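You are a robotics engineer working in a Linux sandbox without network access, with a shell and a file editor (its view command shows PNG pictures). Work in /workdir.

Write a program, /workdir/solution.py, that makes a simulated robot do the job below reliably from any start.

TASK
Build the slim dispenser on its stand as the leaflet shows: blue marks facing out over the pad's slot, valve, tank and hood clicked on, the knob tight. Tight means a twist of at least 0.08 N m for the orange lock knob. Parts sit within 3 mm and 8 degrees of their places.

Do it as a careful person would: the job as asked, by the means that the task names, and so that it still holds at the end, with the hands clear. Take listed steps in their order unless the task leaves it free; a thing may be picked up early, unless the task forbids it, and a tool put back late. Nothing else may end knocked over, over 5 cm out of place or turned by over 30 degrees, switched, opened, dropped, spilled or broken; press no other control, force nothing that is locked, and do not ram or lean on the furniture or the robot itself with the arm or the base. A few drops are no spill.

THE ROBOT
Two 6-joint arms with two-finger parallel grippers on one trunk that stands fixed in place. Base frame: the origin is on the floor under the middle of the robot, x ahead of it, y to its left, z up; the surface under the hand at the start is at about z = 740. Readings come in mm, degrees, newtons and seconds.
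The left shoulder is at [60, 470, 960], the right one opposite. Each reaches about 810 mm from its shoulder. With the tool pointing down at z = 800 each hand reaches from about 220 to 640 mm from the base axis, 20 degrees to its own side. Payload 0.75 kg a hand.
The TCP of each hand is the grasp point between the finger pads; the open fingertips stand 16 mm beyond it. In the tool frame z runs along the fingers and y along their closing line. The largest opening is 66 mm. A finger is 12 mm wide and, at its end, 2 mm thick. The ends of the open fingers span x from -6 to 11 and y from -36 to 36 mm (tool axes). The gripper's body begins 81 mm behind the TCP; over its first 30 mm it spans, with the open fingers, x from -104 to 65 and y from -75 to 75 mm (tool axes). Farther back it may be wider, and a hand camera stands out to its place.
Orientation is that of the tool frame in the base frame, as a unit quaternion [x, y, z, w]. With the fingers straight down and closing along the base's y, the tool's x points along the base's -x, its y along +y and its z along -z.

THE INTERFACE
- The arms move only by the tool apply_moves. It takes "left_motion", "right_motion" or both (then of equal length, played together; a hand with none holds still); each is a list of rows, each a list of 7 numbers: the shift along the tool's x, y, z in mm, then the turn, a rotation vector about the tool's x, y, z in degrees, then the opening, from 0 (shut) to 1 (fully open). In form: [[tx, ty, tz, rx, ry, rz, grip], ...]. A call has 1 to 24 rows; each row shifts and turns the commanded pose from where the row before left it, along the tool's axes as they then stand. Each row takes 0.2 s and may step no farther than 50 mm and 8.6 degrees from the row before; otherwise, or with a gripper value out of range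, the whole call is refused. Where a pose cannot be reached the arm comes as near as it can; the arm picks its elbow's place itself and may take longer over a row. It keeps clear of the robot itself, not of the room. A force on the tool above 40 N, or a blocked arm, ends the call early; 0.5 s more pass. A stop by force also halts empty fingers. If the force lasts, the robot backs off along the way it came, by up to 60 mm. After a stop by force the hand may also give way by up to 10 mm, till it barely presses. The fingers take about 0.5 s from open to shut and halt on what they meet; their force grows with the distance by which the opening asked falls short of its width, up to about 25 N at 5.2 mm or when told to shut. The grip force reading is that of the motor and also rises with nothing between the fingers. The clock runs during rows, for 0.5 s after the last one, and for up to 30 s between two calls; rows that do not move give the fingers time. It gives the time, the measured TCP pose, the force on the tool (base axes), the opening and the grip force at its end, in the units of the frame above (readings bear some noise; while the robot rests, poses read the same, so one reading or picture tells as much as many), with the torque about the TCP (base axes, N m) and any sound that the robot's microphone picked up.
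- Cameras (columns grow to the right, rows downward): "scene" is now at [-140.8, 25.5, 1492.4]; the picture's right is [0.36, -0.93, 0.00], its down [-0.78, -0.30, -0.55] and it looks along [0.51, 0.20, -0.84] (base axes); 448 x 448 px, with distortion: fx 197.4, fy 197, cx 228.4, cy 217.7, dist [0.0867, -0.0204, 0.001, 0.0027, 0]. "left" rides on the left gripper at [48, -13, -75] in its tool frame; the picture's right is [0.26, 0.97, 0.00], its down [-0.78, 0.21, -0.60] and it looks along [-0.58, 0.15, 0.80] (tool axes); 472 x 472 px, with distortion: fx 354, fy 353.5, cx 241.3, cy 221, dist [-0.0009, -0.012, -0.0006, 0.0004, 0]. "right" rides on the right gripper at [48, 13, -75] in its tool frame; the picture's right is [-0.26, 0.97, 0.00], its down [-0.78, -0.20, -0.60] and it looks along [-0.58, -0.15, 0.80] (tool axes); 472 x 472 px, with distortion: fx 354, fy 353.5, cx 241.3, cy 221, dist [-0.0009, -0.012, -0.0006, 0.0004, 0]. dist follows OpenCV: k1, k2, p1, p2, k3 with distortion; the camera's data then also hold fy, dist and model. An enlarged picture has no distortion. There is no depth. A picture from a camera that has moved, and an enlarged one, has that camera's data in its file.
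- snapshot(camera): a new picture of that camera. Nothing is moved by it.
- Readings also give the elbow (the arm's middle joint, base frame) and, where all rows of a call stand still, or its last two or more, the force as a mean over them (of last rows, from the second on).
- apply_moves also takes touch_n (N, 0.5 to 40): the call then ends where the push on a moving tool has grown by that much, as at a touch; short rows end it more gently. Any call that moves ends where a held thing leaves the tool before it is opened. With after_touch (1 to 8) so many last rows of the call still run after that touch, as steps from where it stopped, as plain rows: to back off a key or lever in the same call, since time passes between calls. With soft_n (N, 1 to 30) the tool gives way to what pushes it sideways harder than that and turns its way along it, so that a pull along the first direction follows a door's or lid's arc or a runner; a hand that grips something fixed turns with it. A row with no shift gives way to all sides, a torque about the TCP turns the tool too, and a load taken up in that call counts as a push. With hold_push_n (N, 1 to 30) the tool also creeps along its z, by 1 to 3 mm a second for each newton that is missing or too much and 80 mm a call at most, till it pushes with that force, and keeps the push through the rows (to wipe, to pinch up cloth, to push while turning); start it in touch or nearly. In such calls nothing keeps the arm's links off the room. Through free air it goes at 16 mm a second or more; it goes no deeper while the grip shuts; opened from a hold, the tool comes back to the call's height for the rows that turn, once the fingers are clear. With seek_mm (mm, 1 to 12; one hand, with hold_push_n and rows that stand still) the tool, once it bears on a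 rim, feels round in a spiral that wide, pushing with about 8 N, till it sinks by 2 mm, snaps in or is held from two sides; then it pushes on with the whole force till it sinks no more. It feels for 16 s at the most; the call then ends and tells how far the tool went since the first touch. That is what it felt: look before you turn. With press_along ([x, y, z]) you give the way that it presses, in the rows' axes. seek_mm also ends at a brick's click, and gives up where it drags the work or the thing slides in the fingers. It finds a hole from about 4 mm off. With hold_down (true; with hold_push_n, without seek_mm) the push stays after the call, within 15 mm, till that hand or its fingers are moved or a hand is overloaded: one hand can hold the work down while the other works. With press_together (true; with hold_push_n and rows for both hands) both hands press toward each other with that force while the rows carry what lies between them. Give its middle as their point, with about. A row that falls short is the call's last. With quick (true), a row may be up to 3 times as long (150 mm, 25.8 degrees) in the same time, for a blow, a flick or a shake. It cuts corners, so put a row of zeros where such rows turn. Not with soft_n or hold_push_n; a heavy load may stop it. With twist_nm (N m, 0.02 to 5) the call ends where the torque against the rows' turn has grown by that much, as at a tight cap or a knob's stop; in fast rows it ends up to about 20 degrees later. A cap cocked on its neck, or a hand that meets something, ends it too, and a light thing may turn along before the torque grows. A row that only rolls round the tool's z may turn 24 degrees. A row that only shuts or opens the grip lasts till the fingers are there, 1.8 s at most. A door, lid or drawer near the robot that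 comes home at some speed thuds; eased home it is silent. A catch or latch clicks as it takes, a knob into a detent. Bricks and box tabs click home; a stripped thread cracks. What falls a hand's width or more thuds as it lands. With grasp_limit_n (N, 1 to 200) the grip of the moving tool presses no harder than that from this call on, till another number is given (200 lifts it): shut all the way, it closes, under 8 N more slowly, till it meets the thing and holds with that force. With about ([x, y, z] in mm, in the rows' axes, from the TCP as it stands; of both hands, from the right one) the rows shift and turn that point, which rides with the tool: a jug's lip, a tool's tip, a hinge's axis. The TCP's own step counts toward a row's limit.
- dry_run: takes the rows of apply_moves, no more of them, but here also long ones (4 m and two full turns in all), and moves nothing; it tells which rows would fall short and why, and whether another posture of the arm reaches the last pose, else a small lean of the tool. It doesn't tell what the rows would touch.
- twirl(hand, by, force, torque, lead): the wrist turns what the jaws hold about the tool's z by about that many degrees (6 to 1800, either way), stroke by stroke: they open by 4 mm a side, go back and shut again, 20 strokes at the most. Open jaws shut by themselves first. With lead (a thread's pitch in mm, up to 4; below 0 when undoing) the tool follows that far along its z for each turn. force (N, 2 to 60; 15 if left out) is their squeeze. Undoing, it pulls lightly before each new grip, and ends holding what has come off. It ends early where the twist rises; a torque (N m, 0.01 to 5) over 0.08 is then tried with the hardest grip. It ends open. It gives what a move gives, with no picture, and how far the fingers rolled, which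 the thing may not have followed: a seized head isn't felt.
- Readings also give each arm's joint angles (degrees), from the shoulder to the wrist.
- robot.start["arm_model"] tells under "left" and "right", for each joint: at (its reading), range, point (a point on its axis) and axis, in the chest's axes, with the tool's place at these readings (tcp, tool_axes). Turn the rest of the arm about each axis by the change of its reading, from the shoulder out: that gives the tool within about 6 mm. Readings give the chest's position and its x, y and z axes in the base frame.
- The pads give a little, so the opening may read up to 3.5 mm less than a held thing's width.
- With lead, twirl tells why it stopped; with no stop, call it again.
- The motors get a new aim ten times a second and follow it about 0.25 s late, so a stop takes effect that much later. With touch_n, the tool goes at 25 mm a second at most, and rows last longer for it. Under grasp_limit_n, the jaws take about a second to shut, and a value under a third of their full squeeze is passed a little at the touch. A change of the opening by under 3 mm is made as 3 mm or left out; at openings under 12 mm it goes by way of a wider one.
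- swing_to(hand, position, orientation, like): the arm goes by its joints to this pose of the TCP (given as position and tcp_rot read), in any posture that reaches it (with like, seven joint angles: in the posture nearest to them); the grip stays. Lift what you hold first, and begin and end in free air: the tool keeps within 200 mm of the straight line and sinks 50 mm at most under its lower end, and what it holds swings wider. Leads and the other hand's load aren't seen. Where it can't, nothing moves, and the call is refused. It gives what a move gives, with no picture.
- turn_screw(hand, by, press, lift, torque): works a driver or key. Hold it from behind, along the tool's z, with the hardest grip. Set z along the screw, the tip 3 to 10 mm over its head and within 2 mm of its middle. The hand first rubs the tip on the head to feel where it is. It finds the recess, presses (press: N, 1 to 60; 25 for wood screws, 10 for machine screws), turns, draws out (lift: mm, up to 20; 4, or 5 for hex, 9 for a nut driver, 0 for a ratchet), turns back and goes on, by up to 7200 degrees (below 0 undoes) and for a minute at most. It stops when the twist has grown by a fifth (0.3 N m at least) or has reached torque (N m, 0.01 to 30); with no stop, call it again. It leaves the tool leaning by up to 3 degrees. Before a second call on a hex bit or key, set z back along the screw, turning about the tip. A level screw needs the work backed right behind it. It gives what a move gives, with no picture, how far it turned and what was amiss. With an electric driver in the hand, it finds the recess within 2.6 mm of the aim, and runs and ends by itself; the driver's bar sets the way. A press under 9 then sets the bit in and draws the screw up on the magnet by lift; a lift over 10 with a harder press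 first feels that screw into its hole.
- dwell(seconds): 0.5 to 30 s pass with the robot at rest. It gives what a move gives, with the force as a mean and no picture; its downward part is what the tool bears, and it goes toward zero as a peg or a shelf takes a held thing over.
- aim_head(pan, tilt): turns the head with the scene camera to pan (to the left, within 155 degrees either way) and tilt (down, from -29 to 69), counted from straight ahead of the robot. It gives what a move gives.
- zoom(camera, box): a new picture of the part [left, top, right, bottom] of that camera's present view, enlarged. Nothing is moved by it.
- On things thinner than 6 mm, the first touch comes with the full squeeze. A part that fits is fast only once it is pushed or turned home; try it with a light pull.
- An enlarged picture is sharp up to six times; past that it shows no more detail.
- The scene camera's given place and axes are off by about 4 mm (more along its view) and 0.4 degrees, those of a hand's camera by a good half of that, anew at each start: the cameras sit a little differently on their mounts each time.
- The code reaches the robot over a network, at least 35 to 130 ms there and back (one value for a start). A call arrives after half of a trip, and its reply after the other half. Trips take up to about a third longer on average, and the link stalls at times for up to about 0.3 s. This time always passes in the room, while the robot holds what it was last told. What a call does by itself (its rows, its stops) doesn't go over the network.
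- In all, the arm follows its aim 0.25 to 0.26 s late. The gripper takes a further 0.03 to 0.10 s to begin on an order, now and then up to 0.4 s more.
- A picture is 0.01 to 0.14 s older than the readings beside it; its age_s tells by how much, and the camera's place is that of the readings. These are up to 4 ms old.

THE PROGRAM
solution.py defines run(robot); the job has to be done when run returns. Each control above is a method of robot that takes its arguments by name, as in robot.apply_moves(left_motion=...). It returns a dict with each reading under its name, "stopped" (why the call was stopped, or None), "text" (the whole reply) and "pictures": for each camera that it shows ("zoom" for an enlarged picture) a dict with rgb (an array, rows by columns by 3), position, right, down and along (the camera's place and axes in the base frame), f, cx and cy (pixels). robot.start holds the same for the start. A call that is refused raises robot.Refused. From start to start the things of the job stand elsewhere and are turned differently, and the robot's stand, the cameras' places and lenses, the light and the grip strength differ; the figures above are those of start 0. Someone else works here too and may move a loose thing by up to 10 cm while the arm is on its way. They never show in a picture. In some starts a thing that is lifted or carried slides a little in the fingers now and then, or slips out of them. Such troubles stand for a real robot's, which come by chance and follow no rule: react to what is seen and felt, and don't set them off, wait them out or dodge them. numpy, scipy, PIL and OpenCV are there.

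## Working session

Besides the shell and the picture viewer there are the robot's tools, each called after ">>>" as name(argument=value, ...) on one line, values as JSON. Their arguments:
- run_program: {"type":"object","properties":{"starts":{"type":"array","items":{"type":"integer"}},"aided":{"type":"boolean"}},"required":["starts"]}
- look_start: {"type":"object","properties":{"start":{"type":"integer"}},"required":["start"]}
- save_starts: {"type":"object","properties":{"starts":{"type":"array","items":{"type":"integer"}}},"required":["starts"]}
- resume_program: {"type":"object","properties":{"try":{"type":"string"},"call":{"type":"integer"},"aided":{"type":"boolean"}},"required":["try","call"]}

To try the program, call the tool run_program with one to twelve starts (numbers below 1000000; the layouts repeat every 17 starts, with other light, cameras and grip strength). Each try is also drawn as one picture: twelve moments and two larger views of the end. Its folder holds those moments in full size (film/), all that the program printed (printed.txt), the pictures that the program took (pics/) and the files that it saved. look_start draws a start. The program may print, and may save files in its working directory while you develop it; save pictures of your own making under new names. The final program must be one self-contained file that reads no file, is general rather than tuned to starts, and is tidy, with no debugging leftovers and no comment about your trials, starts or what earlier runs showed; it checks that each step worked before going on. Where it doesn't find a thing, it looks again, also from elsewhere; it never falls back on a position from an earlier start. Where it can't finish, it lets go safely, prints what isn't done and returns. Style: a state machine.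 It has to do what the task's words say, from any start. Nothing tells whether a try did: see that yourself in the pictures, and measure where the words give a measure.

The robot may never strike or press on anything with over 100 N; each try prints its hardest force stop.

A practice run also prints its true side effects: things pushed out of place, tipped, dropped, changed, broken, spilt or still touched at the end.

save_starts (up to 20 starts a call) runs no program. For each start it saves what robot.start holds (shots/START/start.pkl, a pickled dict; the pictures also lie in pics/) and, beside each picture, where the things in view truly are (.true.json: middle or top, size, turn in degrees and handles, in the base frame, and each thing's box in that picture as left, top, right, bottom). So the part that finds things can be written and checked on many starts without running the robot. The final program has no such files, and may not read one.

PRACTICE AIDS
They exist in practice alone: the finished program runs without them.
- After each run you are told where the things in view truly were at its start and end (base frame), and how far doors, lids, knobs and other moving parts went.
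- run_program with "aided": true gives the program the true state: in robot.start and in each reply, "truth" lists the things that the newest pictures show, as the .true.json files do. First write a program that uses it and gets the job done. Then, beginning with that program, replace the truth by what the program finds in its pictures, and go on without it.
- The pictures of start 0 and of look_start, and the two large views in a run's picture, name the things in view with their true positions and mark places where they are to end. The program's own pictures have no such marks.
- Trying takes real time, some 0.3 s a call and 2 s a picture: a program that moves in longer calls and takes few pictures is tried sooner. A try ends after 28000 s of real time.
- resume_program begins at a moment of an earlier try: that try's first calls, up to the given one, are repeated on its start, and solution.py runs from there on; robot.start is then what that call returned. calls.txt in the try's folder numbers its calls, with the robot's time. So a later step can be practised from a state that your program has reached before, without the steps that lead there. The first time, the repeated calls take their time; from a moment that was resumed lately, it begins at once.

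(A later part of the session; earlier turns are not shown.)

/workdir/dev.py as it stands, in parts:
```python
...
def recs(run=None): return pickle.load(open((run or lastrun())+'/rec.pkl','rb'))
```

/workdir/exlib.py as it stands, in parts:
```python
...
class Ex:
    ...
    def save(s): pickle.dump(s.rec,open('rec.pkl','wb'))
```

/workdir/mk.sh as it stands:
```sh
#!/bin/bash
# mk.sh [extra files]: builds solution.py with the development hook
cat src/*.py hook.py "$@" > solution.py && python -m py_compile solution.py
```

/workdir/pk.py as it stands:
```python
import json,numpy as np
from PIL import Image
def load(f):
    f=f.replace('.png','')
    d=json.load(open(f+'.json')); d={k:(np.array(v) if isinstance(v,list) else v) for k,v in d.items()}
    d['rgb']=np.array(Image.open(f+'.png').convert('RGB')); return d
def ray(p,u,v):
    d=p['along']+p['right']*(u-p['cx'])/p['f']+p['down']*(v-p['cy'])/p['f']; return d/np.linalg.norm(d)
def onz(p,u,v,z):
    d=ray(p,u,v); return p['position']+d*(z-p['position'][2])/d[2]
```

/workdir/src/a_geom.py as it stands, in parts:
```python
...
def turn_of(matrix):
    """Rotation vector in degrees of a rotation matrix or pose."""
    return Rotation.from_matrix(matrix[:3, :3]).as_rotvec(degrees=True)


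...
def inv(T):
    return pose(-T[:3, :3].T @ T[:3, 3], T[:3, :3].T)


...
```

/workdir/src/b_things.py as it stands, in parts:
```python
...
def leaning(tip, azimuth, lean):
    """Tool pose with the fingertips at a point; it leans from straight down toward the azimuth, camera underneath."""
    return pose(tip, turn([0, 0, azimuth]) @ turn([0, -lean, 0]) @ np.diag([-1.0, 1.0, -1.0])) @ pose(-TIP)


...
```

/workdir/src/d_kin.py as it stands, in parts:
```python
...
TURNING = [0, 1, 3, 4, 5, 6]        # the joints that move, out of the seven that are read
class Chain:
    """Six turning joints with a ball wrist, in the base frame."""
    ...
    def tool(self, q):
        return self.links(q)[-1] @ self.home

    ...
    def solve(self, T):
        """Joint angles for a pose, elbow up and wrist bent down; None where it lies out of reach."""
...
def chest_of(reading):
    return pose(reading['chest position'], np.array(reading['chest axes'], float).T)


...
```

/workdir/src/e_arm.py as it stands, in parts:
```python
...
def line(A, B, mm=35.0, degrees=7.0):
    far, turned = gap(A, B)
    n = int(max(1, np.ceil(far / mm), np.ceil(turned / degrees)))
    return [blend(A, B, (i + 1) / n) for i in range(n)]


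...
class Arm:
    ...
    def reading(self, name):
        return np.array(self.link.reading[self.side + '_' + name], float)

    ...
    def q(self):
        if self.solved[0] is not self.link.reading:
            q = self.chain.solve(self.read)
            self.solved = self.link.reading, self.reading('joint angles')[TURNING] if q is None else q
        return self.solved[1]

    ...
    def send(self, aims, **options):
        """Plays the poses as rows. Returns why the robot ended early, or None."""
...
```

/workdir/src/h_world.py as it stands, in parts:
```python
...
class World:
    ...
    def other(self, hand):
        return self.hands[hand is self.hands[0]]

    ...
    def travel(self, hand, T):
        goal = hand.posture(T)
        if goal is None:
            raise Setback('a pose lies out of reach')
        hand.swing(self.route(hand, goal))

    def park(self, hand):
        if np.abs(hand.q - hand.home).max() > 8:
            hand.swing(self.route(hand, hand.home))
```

```bash
cd /workdir && r=$(ls -d runs/* | tail -1) && ls $r | head -5 && wc $r/log.txt && head -150 $r/log.txt | cut -c1-200
```

```text
calls.txt
film
film.png
log.txt
pics
  314  5093 29631 runs/012_start4/log.txt
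WAKE cpu1
  t1 l1 at[ 339.4   96.2 1039. ] lag[ 0.2  0.4  0.   0.1 -0.  -0. ] F[ 0.9 -0.5  1. ] w24.0  
      fingers s=0.91 p=1.00 v=0.91 d=[-0.2 -0.8 -0.   0.2  0.1  0.1]
  t2 l1 at[ 340.    96.6 1039. ] lag[-0.4  0.   0.   0.   0.1  0. ] F[ 0.4 -1.1  0.5] w60.0  
      fingers s=0.88 p=0.96 v=0.90 d=[-0.  -0.   0.1 -0.   0.2 -0.2]
  t3 r1 at[ 355.1 -219.5 1067.2] lag[ 0.5  0.  -0.1  0.  -0.2  0. ] F[-0.9 -0.8 -0.8] w24.2  
      fingers s=0.92 p=1.00 v=0.92 d=[ 0.6  0.1 -2.4 -0.1 -0.1 -0.3]
  t4 r1 at[ 355.2 -219.6 1067.2] lag[ 0.4  0.1 -0.1  0.  -0.1  0. ] F[ 0.  -0.1 -0.2] w60.2  
      fingers s=0.89 p=0.97 v=0.90 d=[ 0.1 -0.1 -0.3 -0.   0.1  0.1]
SURVEY cpu1
  t8 l14 at[ 291.3  470.7 1050.8] lag[-0.6 -0.3  1.2  0.9 -0.2 -0.3] F[ 1.5 -0.3  0.8] w60.0  
  t10 r9 at[ 290.4 -468.4 1050.4] lag[ 0.8 -2.8  1.2 -0.7 -0.3  0.2] F[0.9 0.5 0.8] w60.2  
      seek stand True (0.75, array([420.1,  89.9, 765.6]), array([ 0., -0.,  1.]))
      seek rack True (0.83, array([ 318.9, -101.9,  757.3]), array([0., 0., 1.]))
      seek holder True (0.68, array([429.9, -57.4, 750.4]), array([-0.,  0.,  1.]))
      5 True pad s=0.80 p=0.99 v=0.87 d=[ 0.2  0.6 -0.6 -0.7  0.2 -0.7]  at[429.7 -56.2 775.2]
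      5 True pump s=0.71 p=1.00 v=1.00 d=[ 0.  -0.   0.1  0.   0.  -0. ]  at[ 319.2 -100.8  784.2]
      5 True valve s=0.81 p=0.95 v=1.00 d=[ 0.2 -0.2  0.2  0.1 -0.  -0. ]  at[ 319.1 -150.9  775.9]
      seek tank True (0.79, array([336.7, 264.3, 768.1]), array([0.4, 0.9, 0. ]))
      seek hood True (0.91, array([302. , 118.2, 757. ]), array([0., 0., 1.]))
      seek strainer True (0.86, array([288.1,  26.4, 758.5]), array([0., 0., 1.]))
      seek nozzle True (0.79, array([ 324., -213.,  760.]), array([ 0., -0.,  1.]))
      seek knob True (0.76, array([462.6, 204.8, 747. ]), array([-0., -0.,  1.]))
PLAN cpu8
APPROACH nozzle right (25, 0) 0.1 seat cpu8
  t20 r1 at[ 288.6 -468.8 1049.5] lag[ 2.6 -2.4  2.1 -0.7 -0.3  0.1] F[1.7 0.7 0.3] w42.2  
  t23 r13 at[ 308.5 -178.4  859.7] lag[ 0.6  4.4 -2.9  0.2 -0.3 -0.1] F[-1.6 -2.1  0.6] w42.2  
      6 True nozzle s=0.70 p=0.75 v=1.00 d=[-12.1   4.2  -7.6   4.    1.6  -7.7]  at[ 322.8 -216.   760. ]
      6 None rack 
      6 None valve  at[ 318.3 -154.5  775.9]
GRASP cpu8
  t25 r5 at[ 310.7 -196.8  815.1] lag[-2.8 -4.5 -5.2 -0.2  0.5 -0.5] F[0.  0.6 0.7] w42.2  
      7 True nozzle s=0.59 p=0.68 v=1.00 d=[ 2.2  0.5 -0.4  0.1  0.6  1.9]  at[ 324.3 -215.3  760. ]
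  t26 r2 at[ 316.1 -208.7  795. ] lag[-2.6 -3.7 -5.  -0.7  0.6  0.6] F[0.  0.8 0.9] w42.2  
      8 True nozzle s=0.57 p=0.63 v=1.00 d=[ 0.6  0.1 -0.2  0.1  0.2  1. ]  at[ 325.2 -215.9  760. ]
  t28 r3 at[ 319.1 -212.1  782.3] lag[-2.4 -3.7 -3.3 -0.6  0.6  0.2] F[1.1 1.  0.4] w42.2  
  t29 r1 at[ 320.  -210.9  785.6] lag[ 2.2  3.1  6.3  1.3 -0.3 -0.2] F[ 0.8 -0.3 -2.3] w42.2  
  t30 r1 at[ 319.6 -211.   785.4] lag[-1.  -1.6  2.6  0.6  0.1 -0.3] F[ 1.2  1.6 -2.1] w42.2  
  t30 r1 at[ 319.9 -210.4  784.9] lag[-0.1 -1.5 -2.3  0.   0.4 -0.4] F[-0.2 -1.8  1.3] w42.2  
  t31 r1 at[ 319.4 -212.2  783.8] lag[-3.5 -6.  -4.1 -0.6  0.7 -0.3] F[-0.4  1.3 -0.1] w42.2  
      9 True nozzle s=0.48 p=0.51 v=1.00 d=[ 0.1 -0.4 -0.3 -0.1  0.1  0.8]  at[ 324.8 -216.1  760. ]
  t32 r1 at[ 319.1 -213.2  783.2] lag[-3.2 -5.  -3.5 -0.5  0.6 -0.2] F[ 0.1 -0.6  1. ] w22.6  
      10 False nozzle s=0.38 p=0.37 v=0.96 d=[-0.9 -0.5 -0.1  0.9  0.3 -0.4]  at[ 324.8 -216.1  760. ] inhand[ 0.8  1.3 -1.5] [-0.6  0.1 -0.5]
LIFT cpu9
  t34 r5 at[ 319.3 -212.1  819.7] lag[ 1.   1.2  4.6  0.9 -0.3  0. ] F[-0.2  0.1 -1.4] w22.6  
      11 True nozzle s=0.65 p=0.73 v=0.96 d=[-0.8 -0.5 -0.1  1.2  0.   0.2]  at[ 324.5 -216.1  796.6] inhand[ 0.7  0.2 -1.3] [-1.1  1.1 -0.5]
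CARRY cpu9
  t40 r22 at[421.9  85.3 854.3] lag[-2.8  3.6  1.1  1.  -0.3  0.7] F[-3.1 -4.9  0.6] w22.4  
      12 True nozzle s=0.51 p=0.49 v=0.96 d=[ 0.3 -0.  -0.4 -0.6 -0.  -0.1]  seat[ 1.6 -1.9 42.9] [ -0.6   1.9 119.3] inhand[ 0.7  0.  -1.1] [-0.8  1.5 -0.5]
      12 True stand s=0.76 p=1.00 v=0.35 d=[-1.7  0.3  0.2  0.1  0.4  0.4] 
  t45 l19 at[481.6 205.3 951.7] lag[ 1.4 -1.4 -1.1 -0.  -0.6 -0.7] F[-4.4  1.1 -0.8] w60.0  
INSERT cpu10
      13 True nozzle s=0.74 p=0.84 v=0.96 d=[-1.  10.5 -1.7  2.3 -1.7 -1.8]  seat[ 4.   0.  42.9] [ -1.1   1.  119. ] inhand[ 0.7  0.  -1.1] [-0.7  1.4 -0.4]
      13 True stand s=0.75 p=0.91 v=0.85 d=[-3.1 -6.  -1.1 -1.4  0.9 -0.5] 
      14 True nozzle s=0.57 p=0.58 v=0.97 d=[-0.2 -0.3  0.3 -0.5  0.2 -0.4]  seat[ 4.6  0.9 41.8] [ -1.3   1.  118.1] inhand[ 0.3 -0.1 -0.2] [-0.4  1.4  0.2]
      14 True stand s=0.77 p=1.00 v=0.33 d=[ 0.4  0.5 -0.2 -0.1 -0.1  0. ] 
  t46 r2 at[418.2  83.3 843.6] lag[ 1.6 -0.2 17.   1.8 -0.7  0.3] F[ 3.5  6.1 -0.9] w22.4  
  t47 r1 at[419.8  86.  851. ] lag[ 3.7  2.1 23.2  2.3 -1.1 -0.1] F[ 0.1  1.3 -1.7] w22.4  
  t48 r1 at[420.4  86.2 854.8] lag[-0.9  3.4 18.6  1.8 -0.8  0. ] F[ 0.7  0.9 -1.4] w22.4  
  t49 r1 at[420.6  85.5 854.1] lag[-3.2  1.5  0.8  0.6  0.2 -0. ] F[ 0.9  0.  -0.6] w22.4  
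  t49 r1 at[418.6  83.6 848.6] lag[-4.4  0.4 -3.2  0.1  0.6 -0.1] F[ 0.5  0.8 -0.2] w22.6  
  t50 r1 at[420.3  86.3 850.2] lag[-3.1  2.5  2.9  1.1 -0.1 -0.2] F[-3.  -5.  -0.6] w22.6  
  t51 r1 at[419.5  84.3 844.9] lag[-3.1  3.3 18.   1.4 -0.4  0.1] F[ 3.5  5.  -0.8] w22.6  
      15 True nozzle s=0.59 p=0.82 v=0.93 d=[ 0.  -0.2  0.3  0.6  0.1 -0.3]  seat[-0.1 -0.5 31.7] [  0.3  -0.6 119.6] inhand[ 0.3 -0.1 -0.1] [-0.3  1.3  0.6]
      15 True stand s=0.74 p=0.93 v=0.84 d=[ 0.7 -0.1  0.7  0.1 -0.2 -0. ] 
      16 False nozzle s=0.39 p=0.36 v=0.96 d=[-0.1 -0.3  0.3 -0.   0.  -0.3]  seat[-0.3 -0.2 31.5] [  0.3  -0.5 119.8] inhand[ 0.3 -0.1  0. ] [-0.4  1.3  0.4]
      16 True stand s=0.77 p=1.00 v=0.44 d=[ 1.   1.5  0.1  0.1 -0.   0.2] 
  t53 r1 at[420.9  85.5 851.6] lag[-3.6  3.9  2.4  0.6  0.1  0.1] F[-2.8 -5.5 -0.9] w22.4  
  t53 r1 at[422.1  87.  846.9] lag[-4.8  3.8  1.8  0.8 -0.   0.2] F[-1.8 -3.8 -0.4] w22.6  
  t54 r1 at[419.3  85.3 841.6] lag[-4.7  3.7 14.8  1.7 -0.5  0.3] F[ 3.2  5.  -0.9] w22.6  
  t55 r1 at[418.4  85.1 842.2] lag[ 1.1  1.7 17.7  1.8 -0.9  0.1] F[ 2.7  4.2 -1.1] w22.6  
  t56 r1 at[421.4  88.5 852.3] lag[ 1.8  1.2 16.3  1.8 -0.9 -0.1] F[-0.4 -0.3 -0.8] w22.4  
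  t57 r1 at[418.3  84.6 838.1] lag[ 0.6 -1.2  4.9  0.8  0.1 -0.6] F[1.5 2.5 0.3] w22.6  
  t58 r1 at[421.1  86.4 848.3] lag[ 3.1  2.4 21.5  2.1 -0.9 -0.5] F[ 0.4  0.5 -2.3] w22.4  
      17 True nozzle s=0.61 p=0.85 v=0.92 d=[-0.1  0.5 -0.4  0.3  0.3  0.2]  seat[ 1.2  1.1 34.3] [ -0.1  -0.3 120.1] inhand[ 0.1 -0.1  0.3] [-0.7  1.3  0.1]
      17 True stand s=0.75 p=0.95 v=0.84 d=[-0.1 -0.1  0.4 -0.   0.1 -0.1] 
      18 True nozzle s=0.48 p=0.50 v=0.94 d=[-0.1 -0.3  0.3 -0.2 -0.1 -0.1]  seat[ 1.3  1.1 34.2] [ -0.2  -0.3 120.3] inhand[ 0.1 -0.2  0.3] [-0.7  1.3 -0.1]
      18 True stand s=0.78 p=1.00 v=0.39 d=[-0.5 -0.6 -0.6  0.1 -0.1 -0.2] 
  t59 r1 at[421.2  85.7 846.5] lag[-4.3  2.9 15.3  1.5 -0.4 -0.1] F[ 2.9  4.5 -1.6] w22.6  
  t60 r1 at[419.3  83.  841.2] lag[-5.9  2.2  3.2  0.6  0.2  0.1] F[ 0.8  0.8 -0.5] w22.6  
  t60 r1 at[421.1  86.4 850.6] lag[-5.   4.2  3.3  1.1 -0.1  0.3] F[-2.4 -4.5  0.3] w22.6  
  t61 r1 at[419.6  85.5 842.3] lag[-6.2  1.7  0.5  0.3  0.1  0.8] F[ 0.6 -0.4  1. ] w22.6  
  t62 r1 at[419.6  86.1 848.4] lag[-0.2  0.5  2.3  0.8 -0.2  0.2] F[-1.5 -1.  -0.2] w22.6  
  t63 r1 at[418.5  84.5 840.2] lag[-0.3 -1.   1.5  0.4  0.1 -0.1] F[-0.8 -0.1  0.3] w22.6  
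  t64 r2 at[420.1  84.8 838.3] lag[ 1.   1.5  2.2  1.1 -0.  -0.5] F[-2.7 -4.5  0.2] w22.6  
  t65 r3 at[420.7  85.2 838. ] lag[ 0.   1.4 -2.8  1.2  0.2 -0.4] F[-3.  -4.2  3.5] w22.4  
      19 True nozzle s=0.59 p=0.86 v=0.92 d=[ 0.   0.3 -0.   0.5  0.2  0. ]  seat[ 1.1  0.5 24.4] [ -0.3  -0.5 120.2] inhand[ 0.1 -0.1  0.3] [-0.8  1.3  0. ]
      19 True stand s=0.74 p=0.89 v=0.82 d=[ 0.2  0.1  0.2 -0.   0.1 -0. ] 
      20 False nozzle s=0.42 p=0.39 v=0.96 d=[-0.1 -0.3  0.3 -0.2  0.  -0.1]  seat[ 1.1  0.6 24.4] [ -0.3  -0.5 120.2] inhand[ 0.1 -0.1  0.3] [-0.8  1.3 -0. ]
      20 True stand s=0.76 p=1.00 v=0.45 d=[-0.2 -0.4 -0.4 -0.1  0.1 -0. ] 
  t67 r4 at[418.8  84.1 828.6] lag[ -6.   -6.4 -12.1  -1.4   1.3   0.1] F[1.9 4.6 3.1] w22.6  
      21 True nozzle s=0.63 p=0.78 v=0.81 d=[-0.3 -0.1  0.6 -0.  -0.1 -0.1]  seat[-1.  -1.  15.5] [ -0.6   0.2 120.5] inhand[ 0.1 -0.1  0.3] [-0.7  1.2  0.1]
      21 True stand s=0.74 p=0.93 v=0.80 d=[-0.3 -0.   0.4  0.   0.   0. ] 
      22 False nozzle s=0.39 p=0.36 v=0.83 d=[ 0.  -0.1  0.3  0.2 -0.2 -0.2]  seat[-0.9 -0.9 15.4] [ -0.6   0.2 120.6] inhand[ 0.1 -0.1  0.4] [-0.8  1.2 -0. ]
      22 True stand s=0.75 p=0.98 v=0.55 d=[-0.2  0.4  0.1  0.1  0.   0.1] 
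  t69 r4 at[418.1  83.2 827.4] lag[-2.7  0.8  2.9  0.7  0.   0.3] F[-1.6  0.3 -1.8] w22.4  
RELEASE cpu13
  t70 r1 at[417.5  82.7 825. ] lag[-2.1  1.3  5.3  0.6 -0.1  0.3] F[ 1.6  2.2 -0.2] w36.4  
  t72 r5 at[402.6  62.  876.6] lag[-5.7  0.9 13.9  1.1 -0.4  0.4] F[ 3.5  4.3 -1.2] w36.4  
      23 False nozzle s=0.18 p=0.56 v=0.86 d=[ 1.7  1.8 -2.4 -2.1  1.4  0.1]  seat[-1.5 -2.3 14.2] [ -0.8   0.5 120.4]
      23 True stand s=0.74 p=0.87 v=0.81 d=[0.1 0.1 0.  0.  0.1 0. ] 
      24 False nozzle s=0.39 p=0.63 v=0.85 d=[-1.5 -4.  -4.5  0.1 -1.4  0. ]  seat[-1.5 -2.3 14.2] [ -0.8   0.5 120.4]
      24 True stand s=0.73 p=0.96 v=0.54 d=[ 0.2 -0.2 -0.   0.   0.  -0.1] 
SURVEY cpu14
  t77 l19 at[ 287.3  475.8 1051.5] lag[-0.9  2.3  2.   1.5 -0.2  0.8] F[1.  0.1 0.9] w60.0  
  t82 r22 at[ 294.2 -454.3 1057.9] lag[-2.  -2.7  0.  -0.7  0.4 -0.8] F[ 2.5 -0.3  0.3] w36.4  
      25 True tank s=0.80 p=0.98 v=1.00 d=[-0.1 -0.   0.2  0.2 -0.1  0. ]  at[337.5 259.  768.1]
      25 True hood s=0.91 p=0.97 v=1.00 d=[ 0.   0.  -0.1 -0.2  0.3  0. ]  at[303. 114. 757.]
      25 True pad s=0.80 p=1.00 v=0.87 d=[ 0.2  0.1 -0.3 -0.2  0.1 -0.3]  at[430.3 -61.5 775.2]
      25 True strainer s=0.87 p=1.00 v=1.00 d=[-0.  -0.  -0.1 -0.1  0.  -4. ]  at[288.6  22.2 758.5]
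      25 True pump s=0.71 p=1.00 v=1.00 d=[-0.  0.  0.  0. -0. -0.]  at[ 319.6 -105.8  784.2]
      25 True knob s=0.77 p=0.98 v=1.00 d=[-0.  -0.   0.   0.  -0.  -1.3]  at[463.3 200.  747. ]
      25 True valve s=0.82 p=0.95 v=1.00 d=[ 0.1 -0.1  0.   0.  -0.1 -0. ]  at[ 319.4 -156.   775.9]
PLAN cpu15
APPROACH pump left (25, 0) 0.0 seat cpu15
  t85 l1 at[ 286.1  476.4 1050.6] lag[ 0.3  1.7  2.9  1.4 -0.3  0.4] F[1.5 0.1 0.2] w46.0  
  t90 l23 at[316.5 -70.6 866.4] lag[ 1.2 -3.8  0.2 -0.4  0.1  0. ] F[-3.1  3.9  0.4] w46.0  
      26 True pump s=0.70 p=0.99 v=0.88 d=[ 1.   3.4 -1.1 -0.2  0.6  0.3]  at[ 320.3 -106.   784.2]
      26 True rack s=0.87 p=0.99 v=0.43 d=[-0.3 -0.4 -0.7 -0.5  0.3 -0. ] 
      26 True valve s=0.84 p=0.98 v=0.88 d=[-0.1  0.   0.2 -0.6 -0.  -0. ]  at[ 319.9 -156.1  776. ]
GRASP cpu16
  t92 l4 at[327.8 -83.  829.7] lag[ 2.9 -0.9 -1.3 -0.5  0.3  0.3] F[-2.4  2.7  0. ] w46.0  
      27 True pump s=0.73 p=1.00 v=1.00 d=[0.3 0.4 0.2 0.  0.1 0.1]  at[ 320.3 -105.9  784.3]
  t94 l2 at[325.7 -92.4 808.1] lag[-2.5 -2.5 -1.6 -0.6  0.6 -0. ] F[-3.2  4.   0.4] w46.0  
      28 True pump s=0.73 p=0.97 v=1.00 d=[-0.  -0.2 -0.1  0.1 -0.1  0.6]  at[ 320.4 -105.9  784.2]
  t95 l3 at[325.4 -97.5 796.9] lag[-3.8 -2.3 -1.6 -0.4  0.2  0.1] F[-1.9  3.4  1.5] w46.0  
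  t96 l1 at[323.5 -96.3 794.2] lag[-2.8 -2.2 10.1 -1.1 -0.3 -0.2] F[ 3.  -3.9  0.1] w46.0  
  t97 l1 at[324.2 -97.3 796.3] lag[ 3.5 -4.2 16.6 -2.  -0.9  0.1] F[ 0.  -0.2 -2.3] w46.0  
  t97 l1 at[324.9 -95.8 795.6] lag[-2.9 -3.2 12.9 -1.1 -0.2 -0.3] F[ 2.9 -4.9 -1.4] w46.0  
  t98 l1 at[323.1 -97.3 800.5] lag[-2.4 -3.3  0.8 -0.7  0.2 -0.1] F[-1.4  4.   1.2] w46.0  
  t99 l1 at[324.  -98.1 798.9] lag[ 0.6  2.7 -5.7  0.4  0.6  0.4] F[ 0.5 -1.1  1. ] w46.0  
  t100 l1 at[324.4 -97.8 798.5] lag[ 2.   0.2 -1.9 -0.1  0.3  0.5] F[-1.9  4.8  1.7] w46.0  
      29 True pump s=0.74 p=0.95 v=1.00 d=[-0.1  0.2  0.  -0.  -0.   0. ]  at[ 320.3 -105.8  784.3]
  t101 l1 at[324.8 -97.9 798.6] lag[ 1.6  0.3 -2.  -0.1  0.3  0.5] F[-0.5  1.6  0.7] w26.5  
      30 True pump s=0.71 p=0.88 v=0.96 d=[0.4 0.3 0.3 0.9 0.2 0.1]  at[ 320.7 -105.6  784.5] inhand[1.7 0.  0.5] [-0.   0.9 -0.3]
LIFT cpu16
  t103 l5 at[324.7 -97.3 829.2] lag[ 3.4 -3.9 18.6 -1.9 -0.6  0.2] F[-0.2 -0.3 -3.2] w26.5  
      31 True pump s=0.72 p=0.87 v=0.97 d=[ 0.  -0.1 -0.1  0.3  0.  -0.3]  at[ 320.4 -105.   815. ] inhand[1.7 0.  0.5] [ 0.1  1.2 -0.1]
CARRY cpu16
  t107 l13 at[419.9  89.3 871. ] lag[ 0.1  1.1  7.8 -0.6 -0.6 -0.3] F[ 3.6 -2.2 -1.5] w26.5  
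      32 True pump s=0.74 p=0.78 v=0.96 d=[-0.  -0.   0.  -0.1  0.   0.4]  seat[-1.  -3.  46.4] [ -1.   -0.  -29.3] inhand[1.6 0.  0.5] [-0.   1.1 -0.3]
      32 True stand s=0.80 p=1.00 v=0.22 d=[-0.1 -0.4  0.4 -0.  -0.   0. ] 
      32 False nozzle s=0.18 p=0.56 v=0.82 d=[ 2.1  2.4 -1.5 -2.7  1.8 -0. ]  seat[-1.5 -2.3 14.2] [ -0.8   0.5 120.2]
  t111 r15 at[368.5 -37.  973.7] lag[ 0.5  3.5  1.7  0.5 -0.2  0.2] F[-1.3 -1.4 -1. ] w36.4  
INSERT cpu17
      33 True pump s=0.71 p=0.91 v=0.97 d=[-0.   0.   0.  -0.1  0.2  0.1]  seat[-1.5 -2.2 47. ] [ -1.    0.1 -29.3] inhand[1.6 0.  0.5] [-0.   1.  -0.4]
      33 True stand s=0.79 p=1.00 v=0.22 d=[-0.1  0.1  0.1 -0.  -0.1  0.1] 
      33 False nozzle s=0.15 p=0.55 v=0.81 d=[ 1.9  2.4 -1.7 -2.1  2.4 -0.3]  seat[-1.5 -2.3 14.2] [ -0.8   0.5 120.2]
      34 True pump s=0.79 p=0.85 v=0.95 d=[-1.8 -2.4 -1.6 -0.8  0.2  0.2]  seat[-1.4 -2.3 46.9] [ -1.1   0.1 -29.3] inhand[1.6 0.  0.5] [-0.   1.  -0.4]
      34 True stand s=0.82 p=0.97 v=0.65 d=[ 0.6  2.2 -0.1  0.6 -0.1 -0.1] 
```

```bash
cd /workdir && cat > x2.py <<'E'
def main(b):
    import pickle
    w=b.world; rec=[]
    for h,T in ((w.hands[1],leaning((420,90,880),55,25)),(w.hands[1],leaning((330,-250,860),40,25)),(w.hands[0],leaning((470,40,900),-45,25))):
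        w.park(w.other(h)); w.travel(h,T); a=h.arm
        q0=a.chain.solve(a.aim); d=0.0
        def go(dq,rows=1,tag=''):
            qa=a.chain.solve(a.aim); q=q0+dq
            a.send([a.chain.tool(qa+(q-qa)*(i+1)/rows) for i in range(rows)])
            rec.append((h.side,tag,rows,q,a.q.copy(),a.reading('joint angles')[TURNING],a.force,a.reading('moment'),w.link.reading['t']))
        way=np.array([1,-1,-1,1,1,1.])
        go(0*way,1,'start')
        for step,n,rows in ((.15,22,1),(.5,8,1),(1.5,3,1),(1.5,3,4),(4,2,4)):
            for sgn in (1,-1):
                for i in range(n):
                    d+=sgn*step; go(d*way,rows,f'{step}')
        for i in range(3): go(d*way,5,'wait')
    pickle.dump(rec,open('rec.pkl','wb'))
E
./mk.sh x2.py
```

```text
(no output)
```

>>> run_program(starts=[4], aided=true)

```text
start 4: the program ran to its end; ended at 234 s after 245 calls; force stops 0; side effects: none; picture: runs/013_start4/film.png
truly, at the start (base frame, mm): white nozzle middle [330.0, -211.0, 760.0], turned 49.0 degrees; blue pump middle [325.0, -100.0, 784.0], turned -90.0 degrees; grey push pad middle [435.0, -55.0, 775.0], turned -90.0 degrees; yellow strainer middle [293.0, 27.0, 758.0], turned -18.0 degrees; red valve middle [325.0, -150.0, 776.0], turned -90.0 degrees; dispenser tank body middle [340.0, 264.0, 768.0], turned 67.0 degrees; tank hood middle [306.0, 119.0, 757.0], turned 44.0 degrees; orange lock knob middle [465.0, 206.0, 747.0], turned -160.0 degrees; dispenser leaflet middle [639.0, 90.0, 873.0], turned -90.0 degrees
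truly, at the end (base frame, mm): white nozzle middle [330.0, -211.0, 760.0], turned 49.0 degrees; blue pump middle [325.0, -100.0, 784.0], turned -90.0 degrees; grey push pad middle [435.0, -55.0, 775.0], turned -90.0 degrees; yellow strainer middle [293.0, 27.0, 758.0], turned -18.0 degrees; red valve middle [325.0, -150.0, 776.0], turned -90.0 degrees; dispenser tank body middle [340.0, 264.0, 768.0], turned 67.0 degrees; tank hood middle [306.0, 119.0, 757.0], turned 44.0 degrees; orange lock knob middle [465.0, 206.0, 747.0], turned -160.0 degrees; dispenser leaflet middle [639.0, 90.0, 873.0], turned -90.0 degrees; light switch rocker middle [785.0, -50.0, 1193.0], turned to 7.0 degrees (shut -7.0, open 7.0)
truly, parts that move: light switch rocker turns from -7 (shut) to 7 (open) degrees: 7 at the start, 7 to 7 on the way, 7 at the end
```

```bash
cd /workdir && cat > plot.py <<'E'
import numpy as np, cv2
from PIL import Image
def plots(panels,cols=3,w=560,h=260,out='/tmp/a.png'):
    rows=(len(panels)+cols-1)//cols; im=np.full((rows*h,cols*w,3),255,np.uint8)
    C=[(0,0,200),(200,0,0),(0,150,0),(200,120,0),(150,0,150),(0,150,150)]
    for k,(title,series) in enumerate(panels):
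        ox,oy=(k%cols)*w,(k//cols)*h
        X=np.concatenate([s[0] for s in series]);Y=np.concatenate([s[1] for s in series])
        x0,x1,y0,y1=X.min(),X.max()+1e-9,Y.min(),Y.max()+1e-9
        f=lambda x,y:(int(ox+45+(x-x0)/(x1-x0)*(w-55)),int(oy+h-20-(y-y0)/(y1-y0)*(h-42)))
        for y in np.linspace(y0,y1,5):
            cv2.line(im,f(x0,y),f(x1,y),(225,225,225),1); cv2.putText(im,f'{y:.2f}',(ox+2,f(x0,y)[1]+4),0,.38,(0,0,0),1,cv2.LINE_AA)
        for x in np.linspace(x0,x1,5): cv2.putText(im,f'{x:.3g}',(f(x,y0)[0]-18,oy+h-4),0,.38,(0,0,0),1,cv2.LINE_AA)
        for j,s in enumerate(series):
            P=[f(x,y) for x,y in zip(s[0],s[1])]
            for p in P: cv2.circle(im,p,2,C[j%6],-1,cv2.LINE_AA)
            if len(s)<3:
                for p,q in zip(P,P[1:]): cv2.line(im,p,q,C[j%6],1,cv2.LINE_AA)
        cv2.putText(im,title,(ox+50,oy+14),0,.45,(0,0,0),1,cv2.LINE_AA)
    Image.fromarray(im).save(out)
E
cat > t7.py <<'E'
from dev import *
from plot import plots
r=recs(); n=len(r)//3; P=[]
for j in range(6):
    for k in range(3):
        x=r[k*n:(k+1)*n]; c=np.array([a[3][j] for a in x]); q=np.array([a[4][j] for a in x]); i=np.arange(n)
        P.append((f'joint {j} posture {k}: lag (blue), own step (red)',[(i,c-q),(i[1:],np.clip(np.diff(q),-1,1),'.')]))
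plots(P,3,600,220)
for k in range(3): print(r[k*n][3],r[k*n][4],r[k*n][5])
E
python t7.py
```

```text
[57.88 54.6  37.84 -1.36 62.43  2.73] [57.73 54.86 37.84 -1.7  62.57  3.02] [57.8 54.9 37.8 -1.8 62.7  3.1]
[ 38.21  -5.28 138.67   1.71  20.72  -2.71] [ 38.33  -5.04 138.38   2.49  20.76  -3.31] [ 38.4  -5.1 138.3   2.2  21.   -3. ]
[48.04 35.33 70.02 -2.13 50.14  3.19] [48.16 34.81 70.87 -2.02 50.06  3.2 ] [48.2 34.8 70.8 -2.  50.2  3.3]
```

View /tmp/a.png

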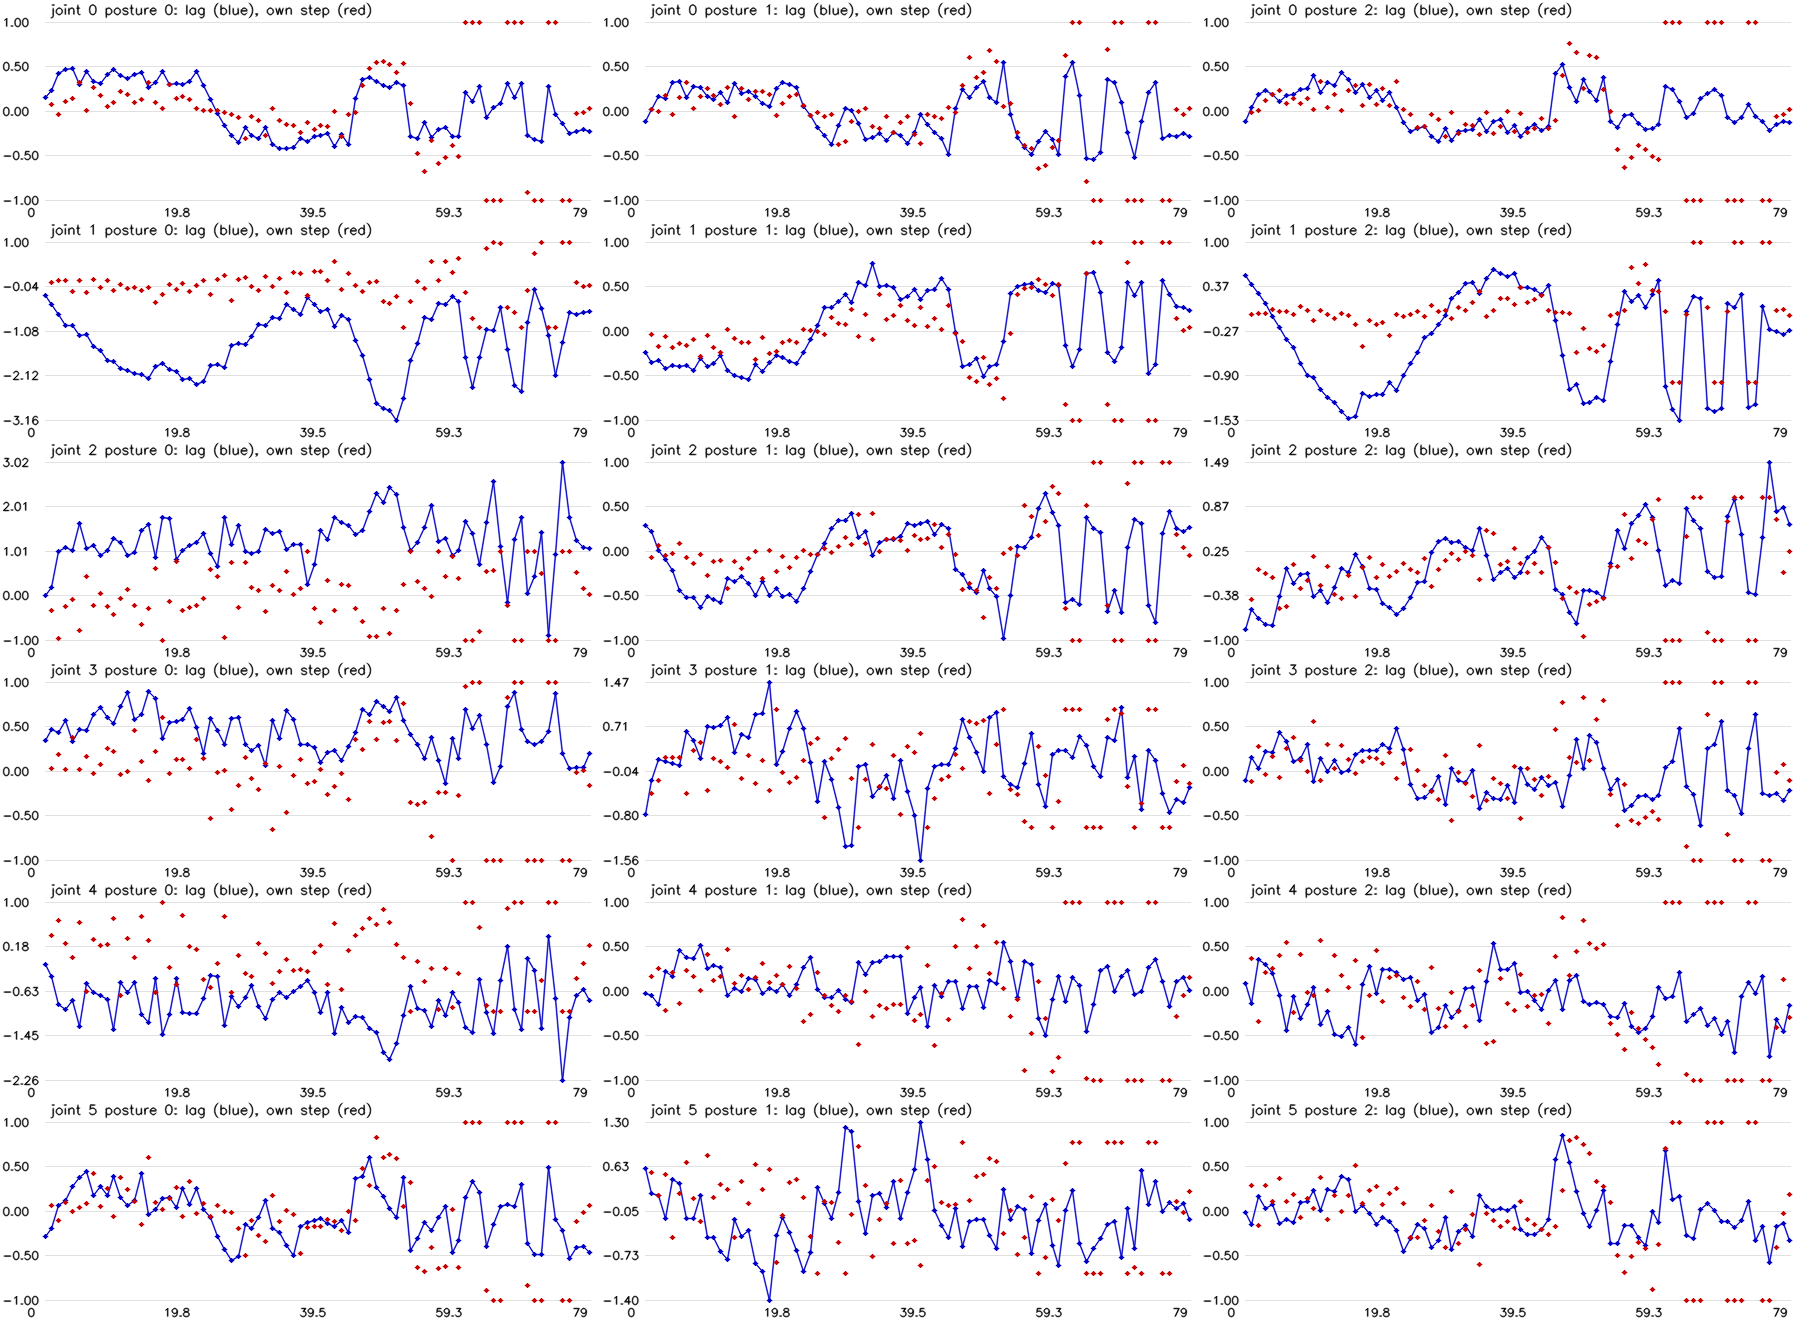

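```bash
cd /workdir && cat > t7.py <<'E'
from dev import *
from plot import plots
r=recs(); n=len(r)//3; P=[]
for j in range(6):
    for k in range(3):
        x=r[k*n:(k+1)*n]; c=np.array([a[3][j] for a in x]); q=np.array([a[5][j] for a in x]); i=np.arange(n)
        P.append((f'joint {j} posture {k}: lag (blue), own step (red)',[(i,c-q),(i[1:],np.clip(np.diff(q),-1,1),'.')]))
plots(P,3,600,200)
for a in r[:8]: print(a[4],a[5],a[6],a[7])
E
python t7.py; tail -5 runs/013_start4/calls.txt | cut -c1-400
```

```text
[57.73 54.86 37.84 -1.7  62.57  3.02] [57.8 54.9 37.8 -1.8 62.7  3.1] [-3.2 -4.6 -0.3] [0.   0.02 0.  ]
[57.8  54.9  37.52 -1.67 62.95  3.08] [57.8 54.9 37.6 -1.6 63.   3. ] [-3.3 -4.2 -0.3] [ 0.02 -0.03 -0.01]
[57.76 55.   36.55 -1.49 63.61  2.97] [57.8 55.  36.4 -1.6 63.7  3. ] [-1.6 -2.8 -0.1] [-0.03 -0.01  0.02]
[57.87 55.09 36.31 -1.47 63.85  3.06] [57.9 55.  36.5 -1.4 63.8  3. ] [-2.5 -5.3 -0.2] [0.   0.   0.01]
[58.   54.94 36.23 -1.09 63.83  3.05] [58.  55.  36.1 -1.1 64.   3. ] [-0.5 -2.8  0.1] [-0.06  0.02  0.01]
[58.33 55.05 35.45 -1.07 64.45  3.1 ] [58.3 54.9 35.7 -1.  64.4  3. ] [-1.7 -3.6  0.2] [ 0.03 -0.02  0.01]
[58.34 54.87 35.89 -0.91 63.81  3.18] [58.3 54.9 35.7 -0.9 64.1  3.1] [1.  0.3 0.1] [-0.01 -0.05  0.05]
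[58.6  54.99 35.67 -0.94 64.13  3.6 ] [58.5 54.9 35.7 -0.9 64.2  3.4] [ 0.6  0.5 -0.7] [ 0.04 -0.04  0.01]
241 227.6 s apply_moves
242 229.0 s apply_moves
243 230.6 s apply_moves
244 232.1 s apply_moves
245 233.7 s apply_moves
```

View /tmp/a.png

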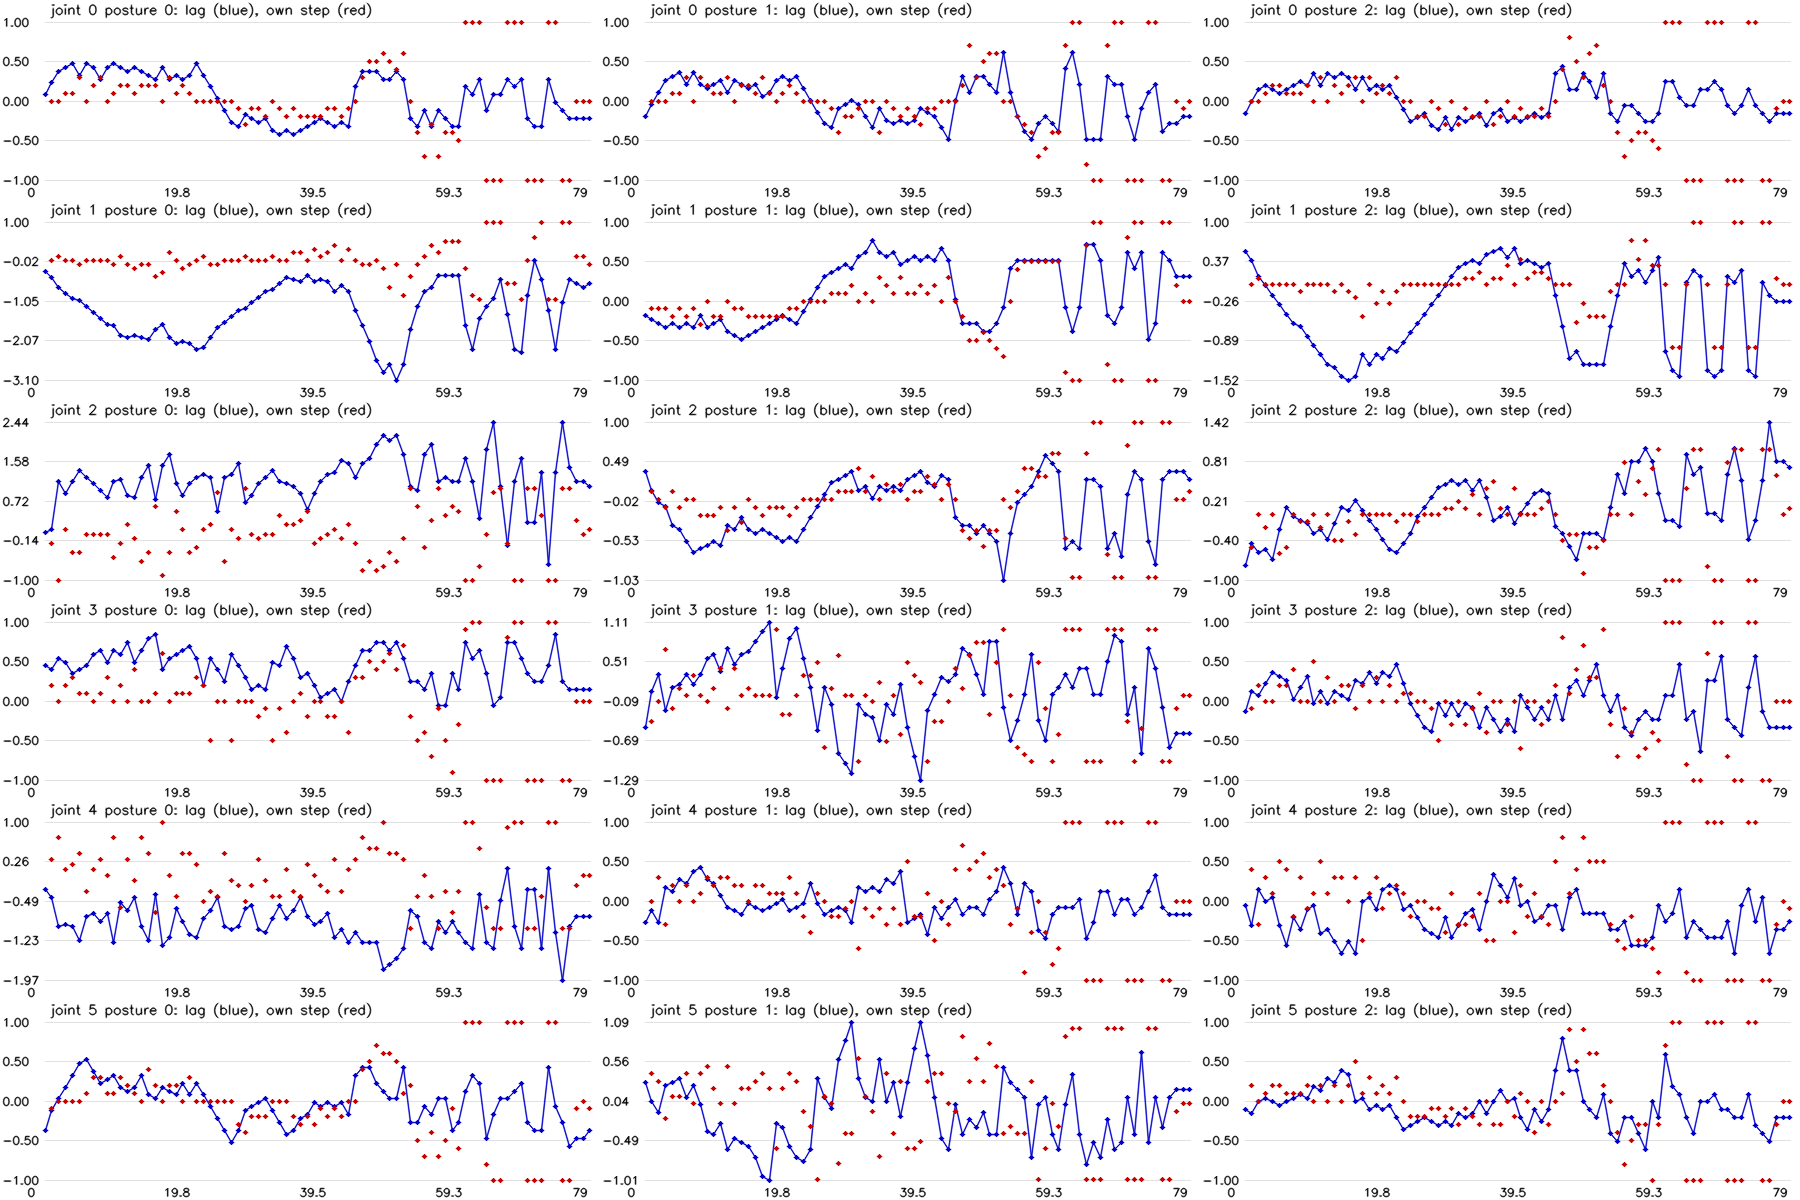

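```bash
cd /workdir && cat > t7.py <<'E'
from dev import *
from plot import plots
st=pickle.load(open('shots/4/start.pkl','rb')); ch={h:Chain(st['arm_model'][h],chest_of(st)) for h in('left','right')}
r=recs(); n=len(r)//3; P=[]
for j in range(6):
    for k in range(3):
        x=r[k*n:(k+1)*n]; c=ch[x[0][0]]; L=[]
        for a in x:
            E=inv(c.tool(a[4]))@c.tool(a[3]); L.append(np.r_[E[:3,3],turn_of(E)])
        L=np.array(L); i=np.arange(n)
        P.append((f'tool axis {j} posture {k}: lag',[(i,L[:,j])]))
plots(P,3,600,200)
x=r[n:2*n]; c=ch['right']
for a,b in list(zip(x,x[1:]))[:24]:
    E=inv(c.tool(a[3]))@c.tool(b[3]); F=inv(c.tool(a[4]))@c.tool(b[4]); print(E[:3,3],turn_of(E),'|',F[:3,3],turn_of(F),b[5]-a[5],round(b[8]-a[8],1))
E
python t7.py
```

```text
[-1.33  1.07 -0.97] [-0.12 -0.15  0.15] | [-0.21 -0.42 -0.34] [0.14 0.05 0.12] [ 0.  -0.1  0.1 -0.4  0.   0.4] 0.8
[-1.32  1.08 -0.98] [-0.12 -0.15  0.15] | [ 0.74 -0.24 -0.7 ] [ 0.07  0.14 -0.02] [ 0.  -0.1  0.  -0.1  0.3  0.3] 0.8
[-1.32  1.09 -0.98] [-0.12 -0.15  0.15] | [-1.47  1.25 -0.39] [-0.14 -0.33  0.51] [ 0.  -0.1 -0.1  0.7 -0.3 -0.2] 0.7
[-1.31  1.11 -0.98] [-0.13 -0.15  0.15] | [-0.2   0.06 -0.9 ] [-0.06 -0.01 -0.25] [ 0.1 -0.2  0.1 -0.2  0.2  0.1] 0.8
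[-1.3   1.12 -0.99] [-0.13 -0.15  0.15] | [-0.35  1.08 -0.48] [-0.12 -0.2   0.25] [ 0.1 -0.1 -0.1  0.1  0.   0.1] 0.8
[-1.3   1.13 -0.99] [-0.13 -0.15  0.15] | [-0.43  1.43 -0.88] [-0.  0.  0.] [ 0.3 -0.2  0.   0.   0.2  0.4] 0.8
[-1.29  1.14 -0.99] [-0.13 -0.15  0.15] | [-1.01  0.57 -0.72] [-0.13 -0.08  0.4 ] [ 0.  -0.1  0.   0.3  0.   0. ] 0.8
[-1.28  1.15 -1.  ] [-0.13 -0.15  0.15] | [-1.38  1.6  -1.41] [-0.24 -0.32  0.05] [ 0.3 -0.3 -0.2  0.   0.1  0.4] 0.7
[-1.27  1.17 -1.  ] [-0.14 -0.15  0.15] | [-1.06  1.09 -0.78] [0.01 0.09 0.22] [ 0.2  0.  -0.2 -0.1  0.3  0.5] 0.8
[-1.27  1.18 -1.  ] [-0.14 -0.15  0.15] | [-1.27  1.32 -1.12] [-0.15 -0.19  0.14] [ 0.1 -0.2 -0.2  0.1  0.2  0.2] 0.8
[-1.26  1.19 -1.01] [-0.14 -0.15  0.15] | [-1.25  0.67 -1.37] [-0.09 -0.18  0.39] [ 0.1 -0.2 -0.1  0.4  0.3  0. ] 0.8
[-1.25  1.2  -1.01] [-0.14 -0.14  0.15] | [-1.74  1.76 -0.73] [-0.14  0.07  0.04] [ 0.3  0.  -0.4 -0.2  0.3  0.5] 0.8
[-1.24  1.21 -1.01] [-0.14 -0.14  0.15] | [-1.06  0.68 -0.67] [-0.27 -0.13  0.28] [ 0.  -0.1 -0.1  0.4  0.2  0. ] 0.8
[-1.24  1.22 -1.01] [-0.14 -0.14  0.15] | [-1.44  1.45 -1.  ] [-0.07 -0.14  0.01] [ 0.2 -0.1 -0.3  0.   0.2  0.2] 0.8
[-1.23  1.24 -1.02] [-0.15 -0.14  0.15] | [-1.05  1.12 -0.76] [-0.15 -0.19  0.14] [ 0.2 -0.2  0.   0.1  0.   0.2] 0.8
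[-1.22  1.25 -1.02] [-0.15 -0.14  0.15] | [-0.65  1.06 -1.52] [-0.02 -0.16  0.22] [ 0.1 -0.2 -0.1  0.   0.2  0.3] 0.8
[-1.21  1.26 -1.02] [-0.15 -0.14  0.15] | [-1.64  1.7  -0.97] [-0.17 -0.06  0.19] [ 0.3 -0.2 -0.2  0.   0.2  0.4] 0.7
[-1.2   1.27 -1.03] [-0.15 -0.14  0.15] | [-0.45  0.69 -1.19] [ 0.05 -0.14  0.06] [ 0.1 -0.2 -0.1  0.   0.1  0.2] 0.8
[-1.2   1.28 -1.03] [-0.15 -0.14  0.15] | [-2.1   2.05 -1.61] [-0.63 -0.27  0.63] [ 0.  -0.2 -0.1  1.3  0.1 -0.6] 0.8
[-1.19  1.29 -1.03] [-0.15 -0.14  0.15] | [-0.65  0.52 -0.75] [-0.03 -0.11 -0.26] [ 0.1 -0.2 -0.1 -0.3  0.1  0.2] 0.8
[-1.18  1.3  -1.03] [-0.16 -0.14  0.15] | [-0.83  0.83 -0.86] [-0.  0.  0.] [ 0.2 -0.1 -0.2 -0.3  0.3  0.4] 0.8
[-1.17  1.32 -1.04] [-0.16 -0.14  0.15] | [-0.82  1.04 -0.74] [-0.05 -0.15  0.12] [ 0.1 -0.1 -0.1  0.   0.1  0.3] 0.8
[ 1.17 -1.32  1.03] [ 0.16  0.14 -0.15] | [-0.99  0.57  0.12] [-0.09 -0.31  0.24] [ 0.   0.   0.   0.3 -0.2 -0.1] 1.0
[ 1.18 -1.31  1.03] [ 0.16  0.14 -0.15] | [-1.29  0.34 -0.07] [-0.15 -0.31 -0.01] [ 0.   0.   0.   0.3 -0.4 -0.3] 0.7
```

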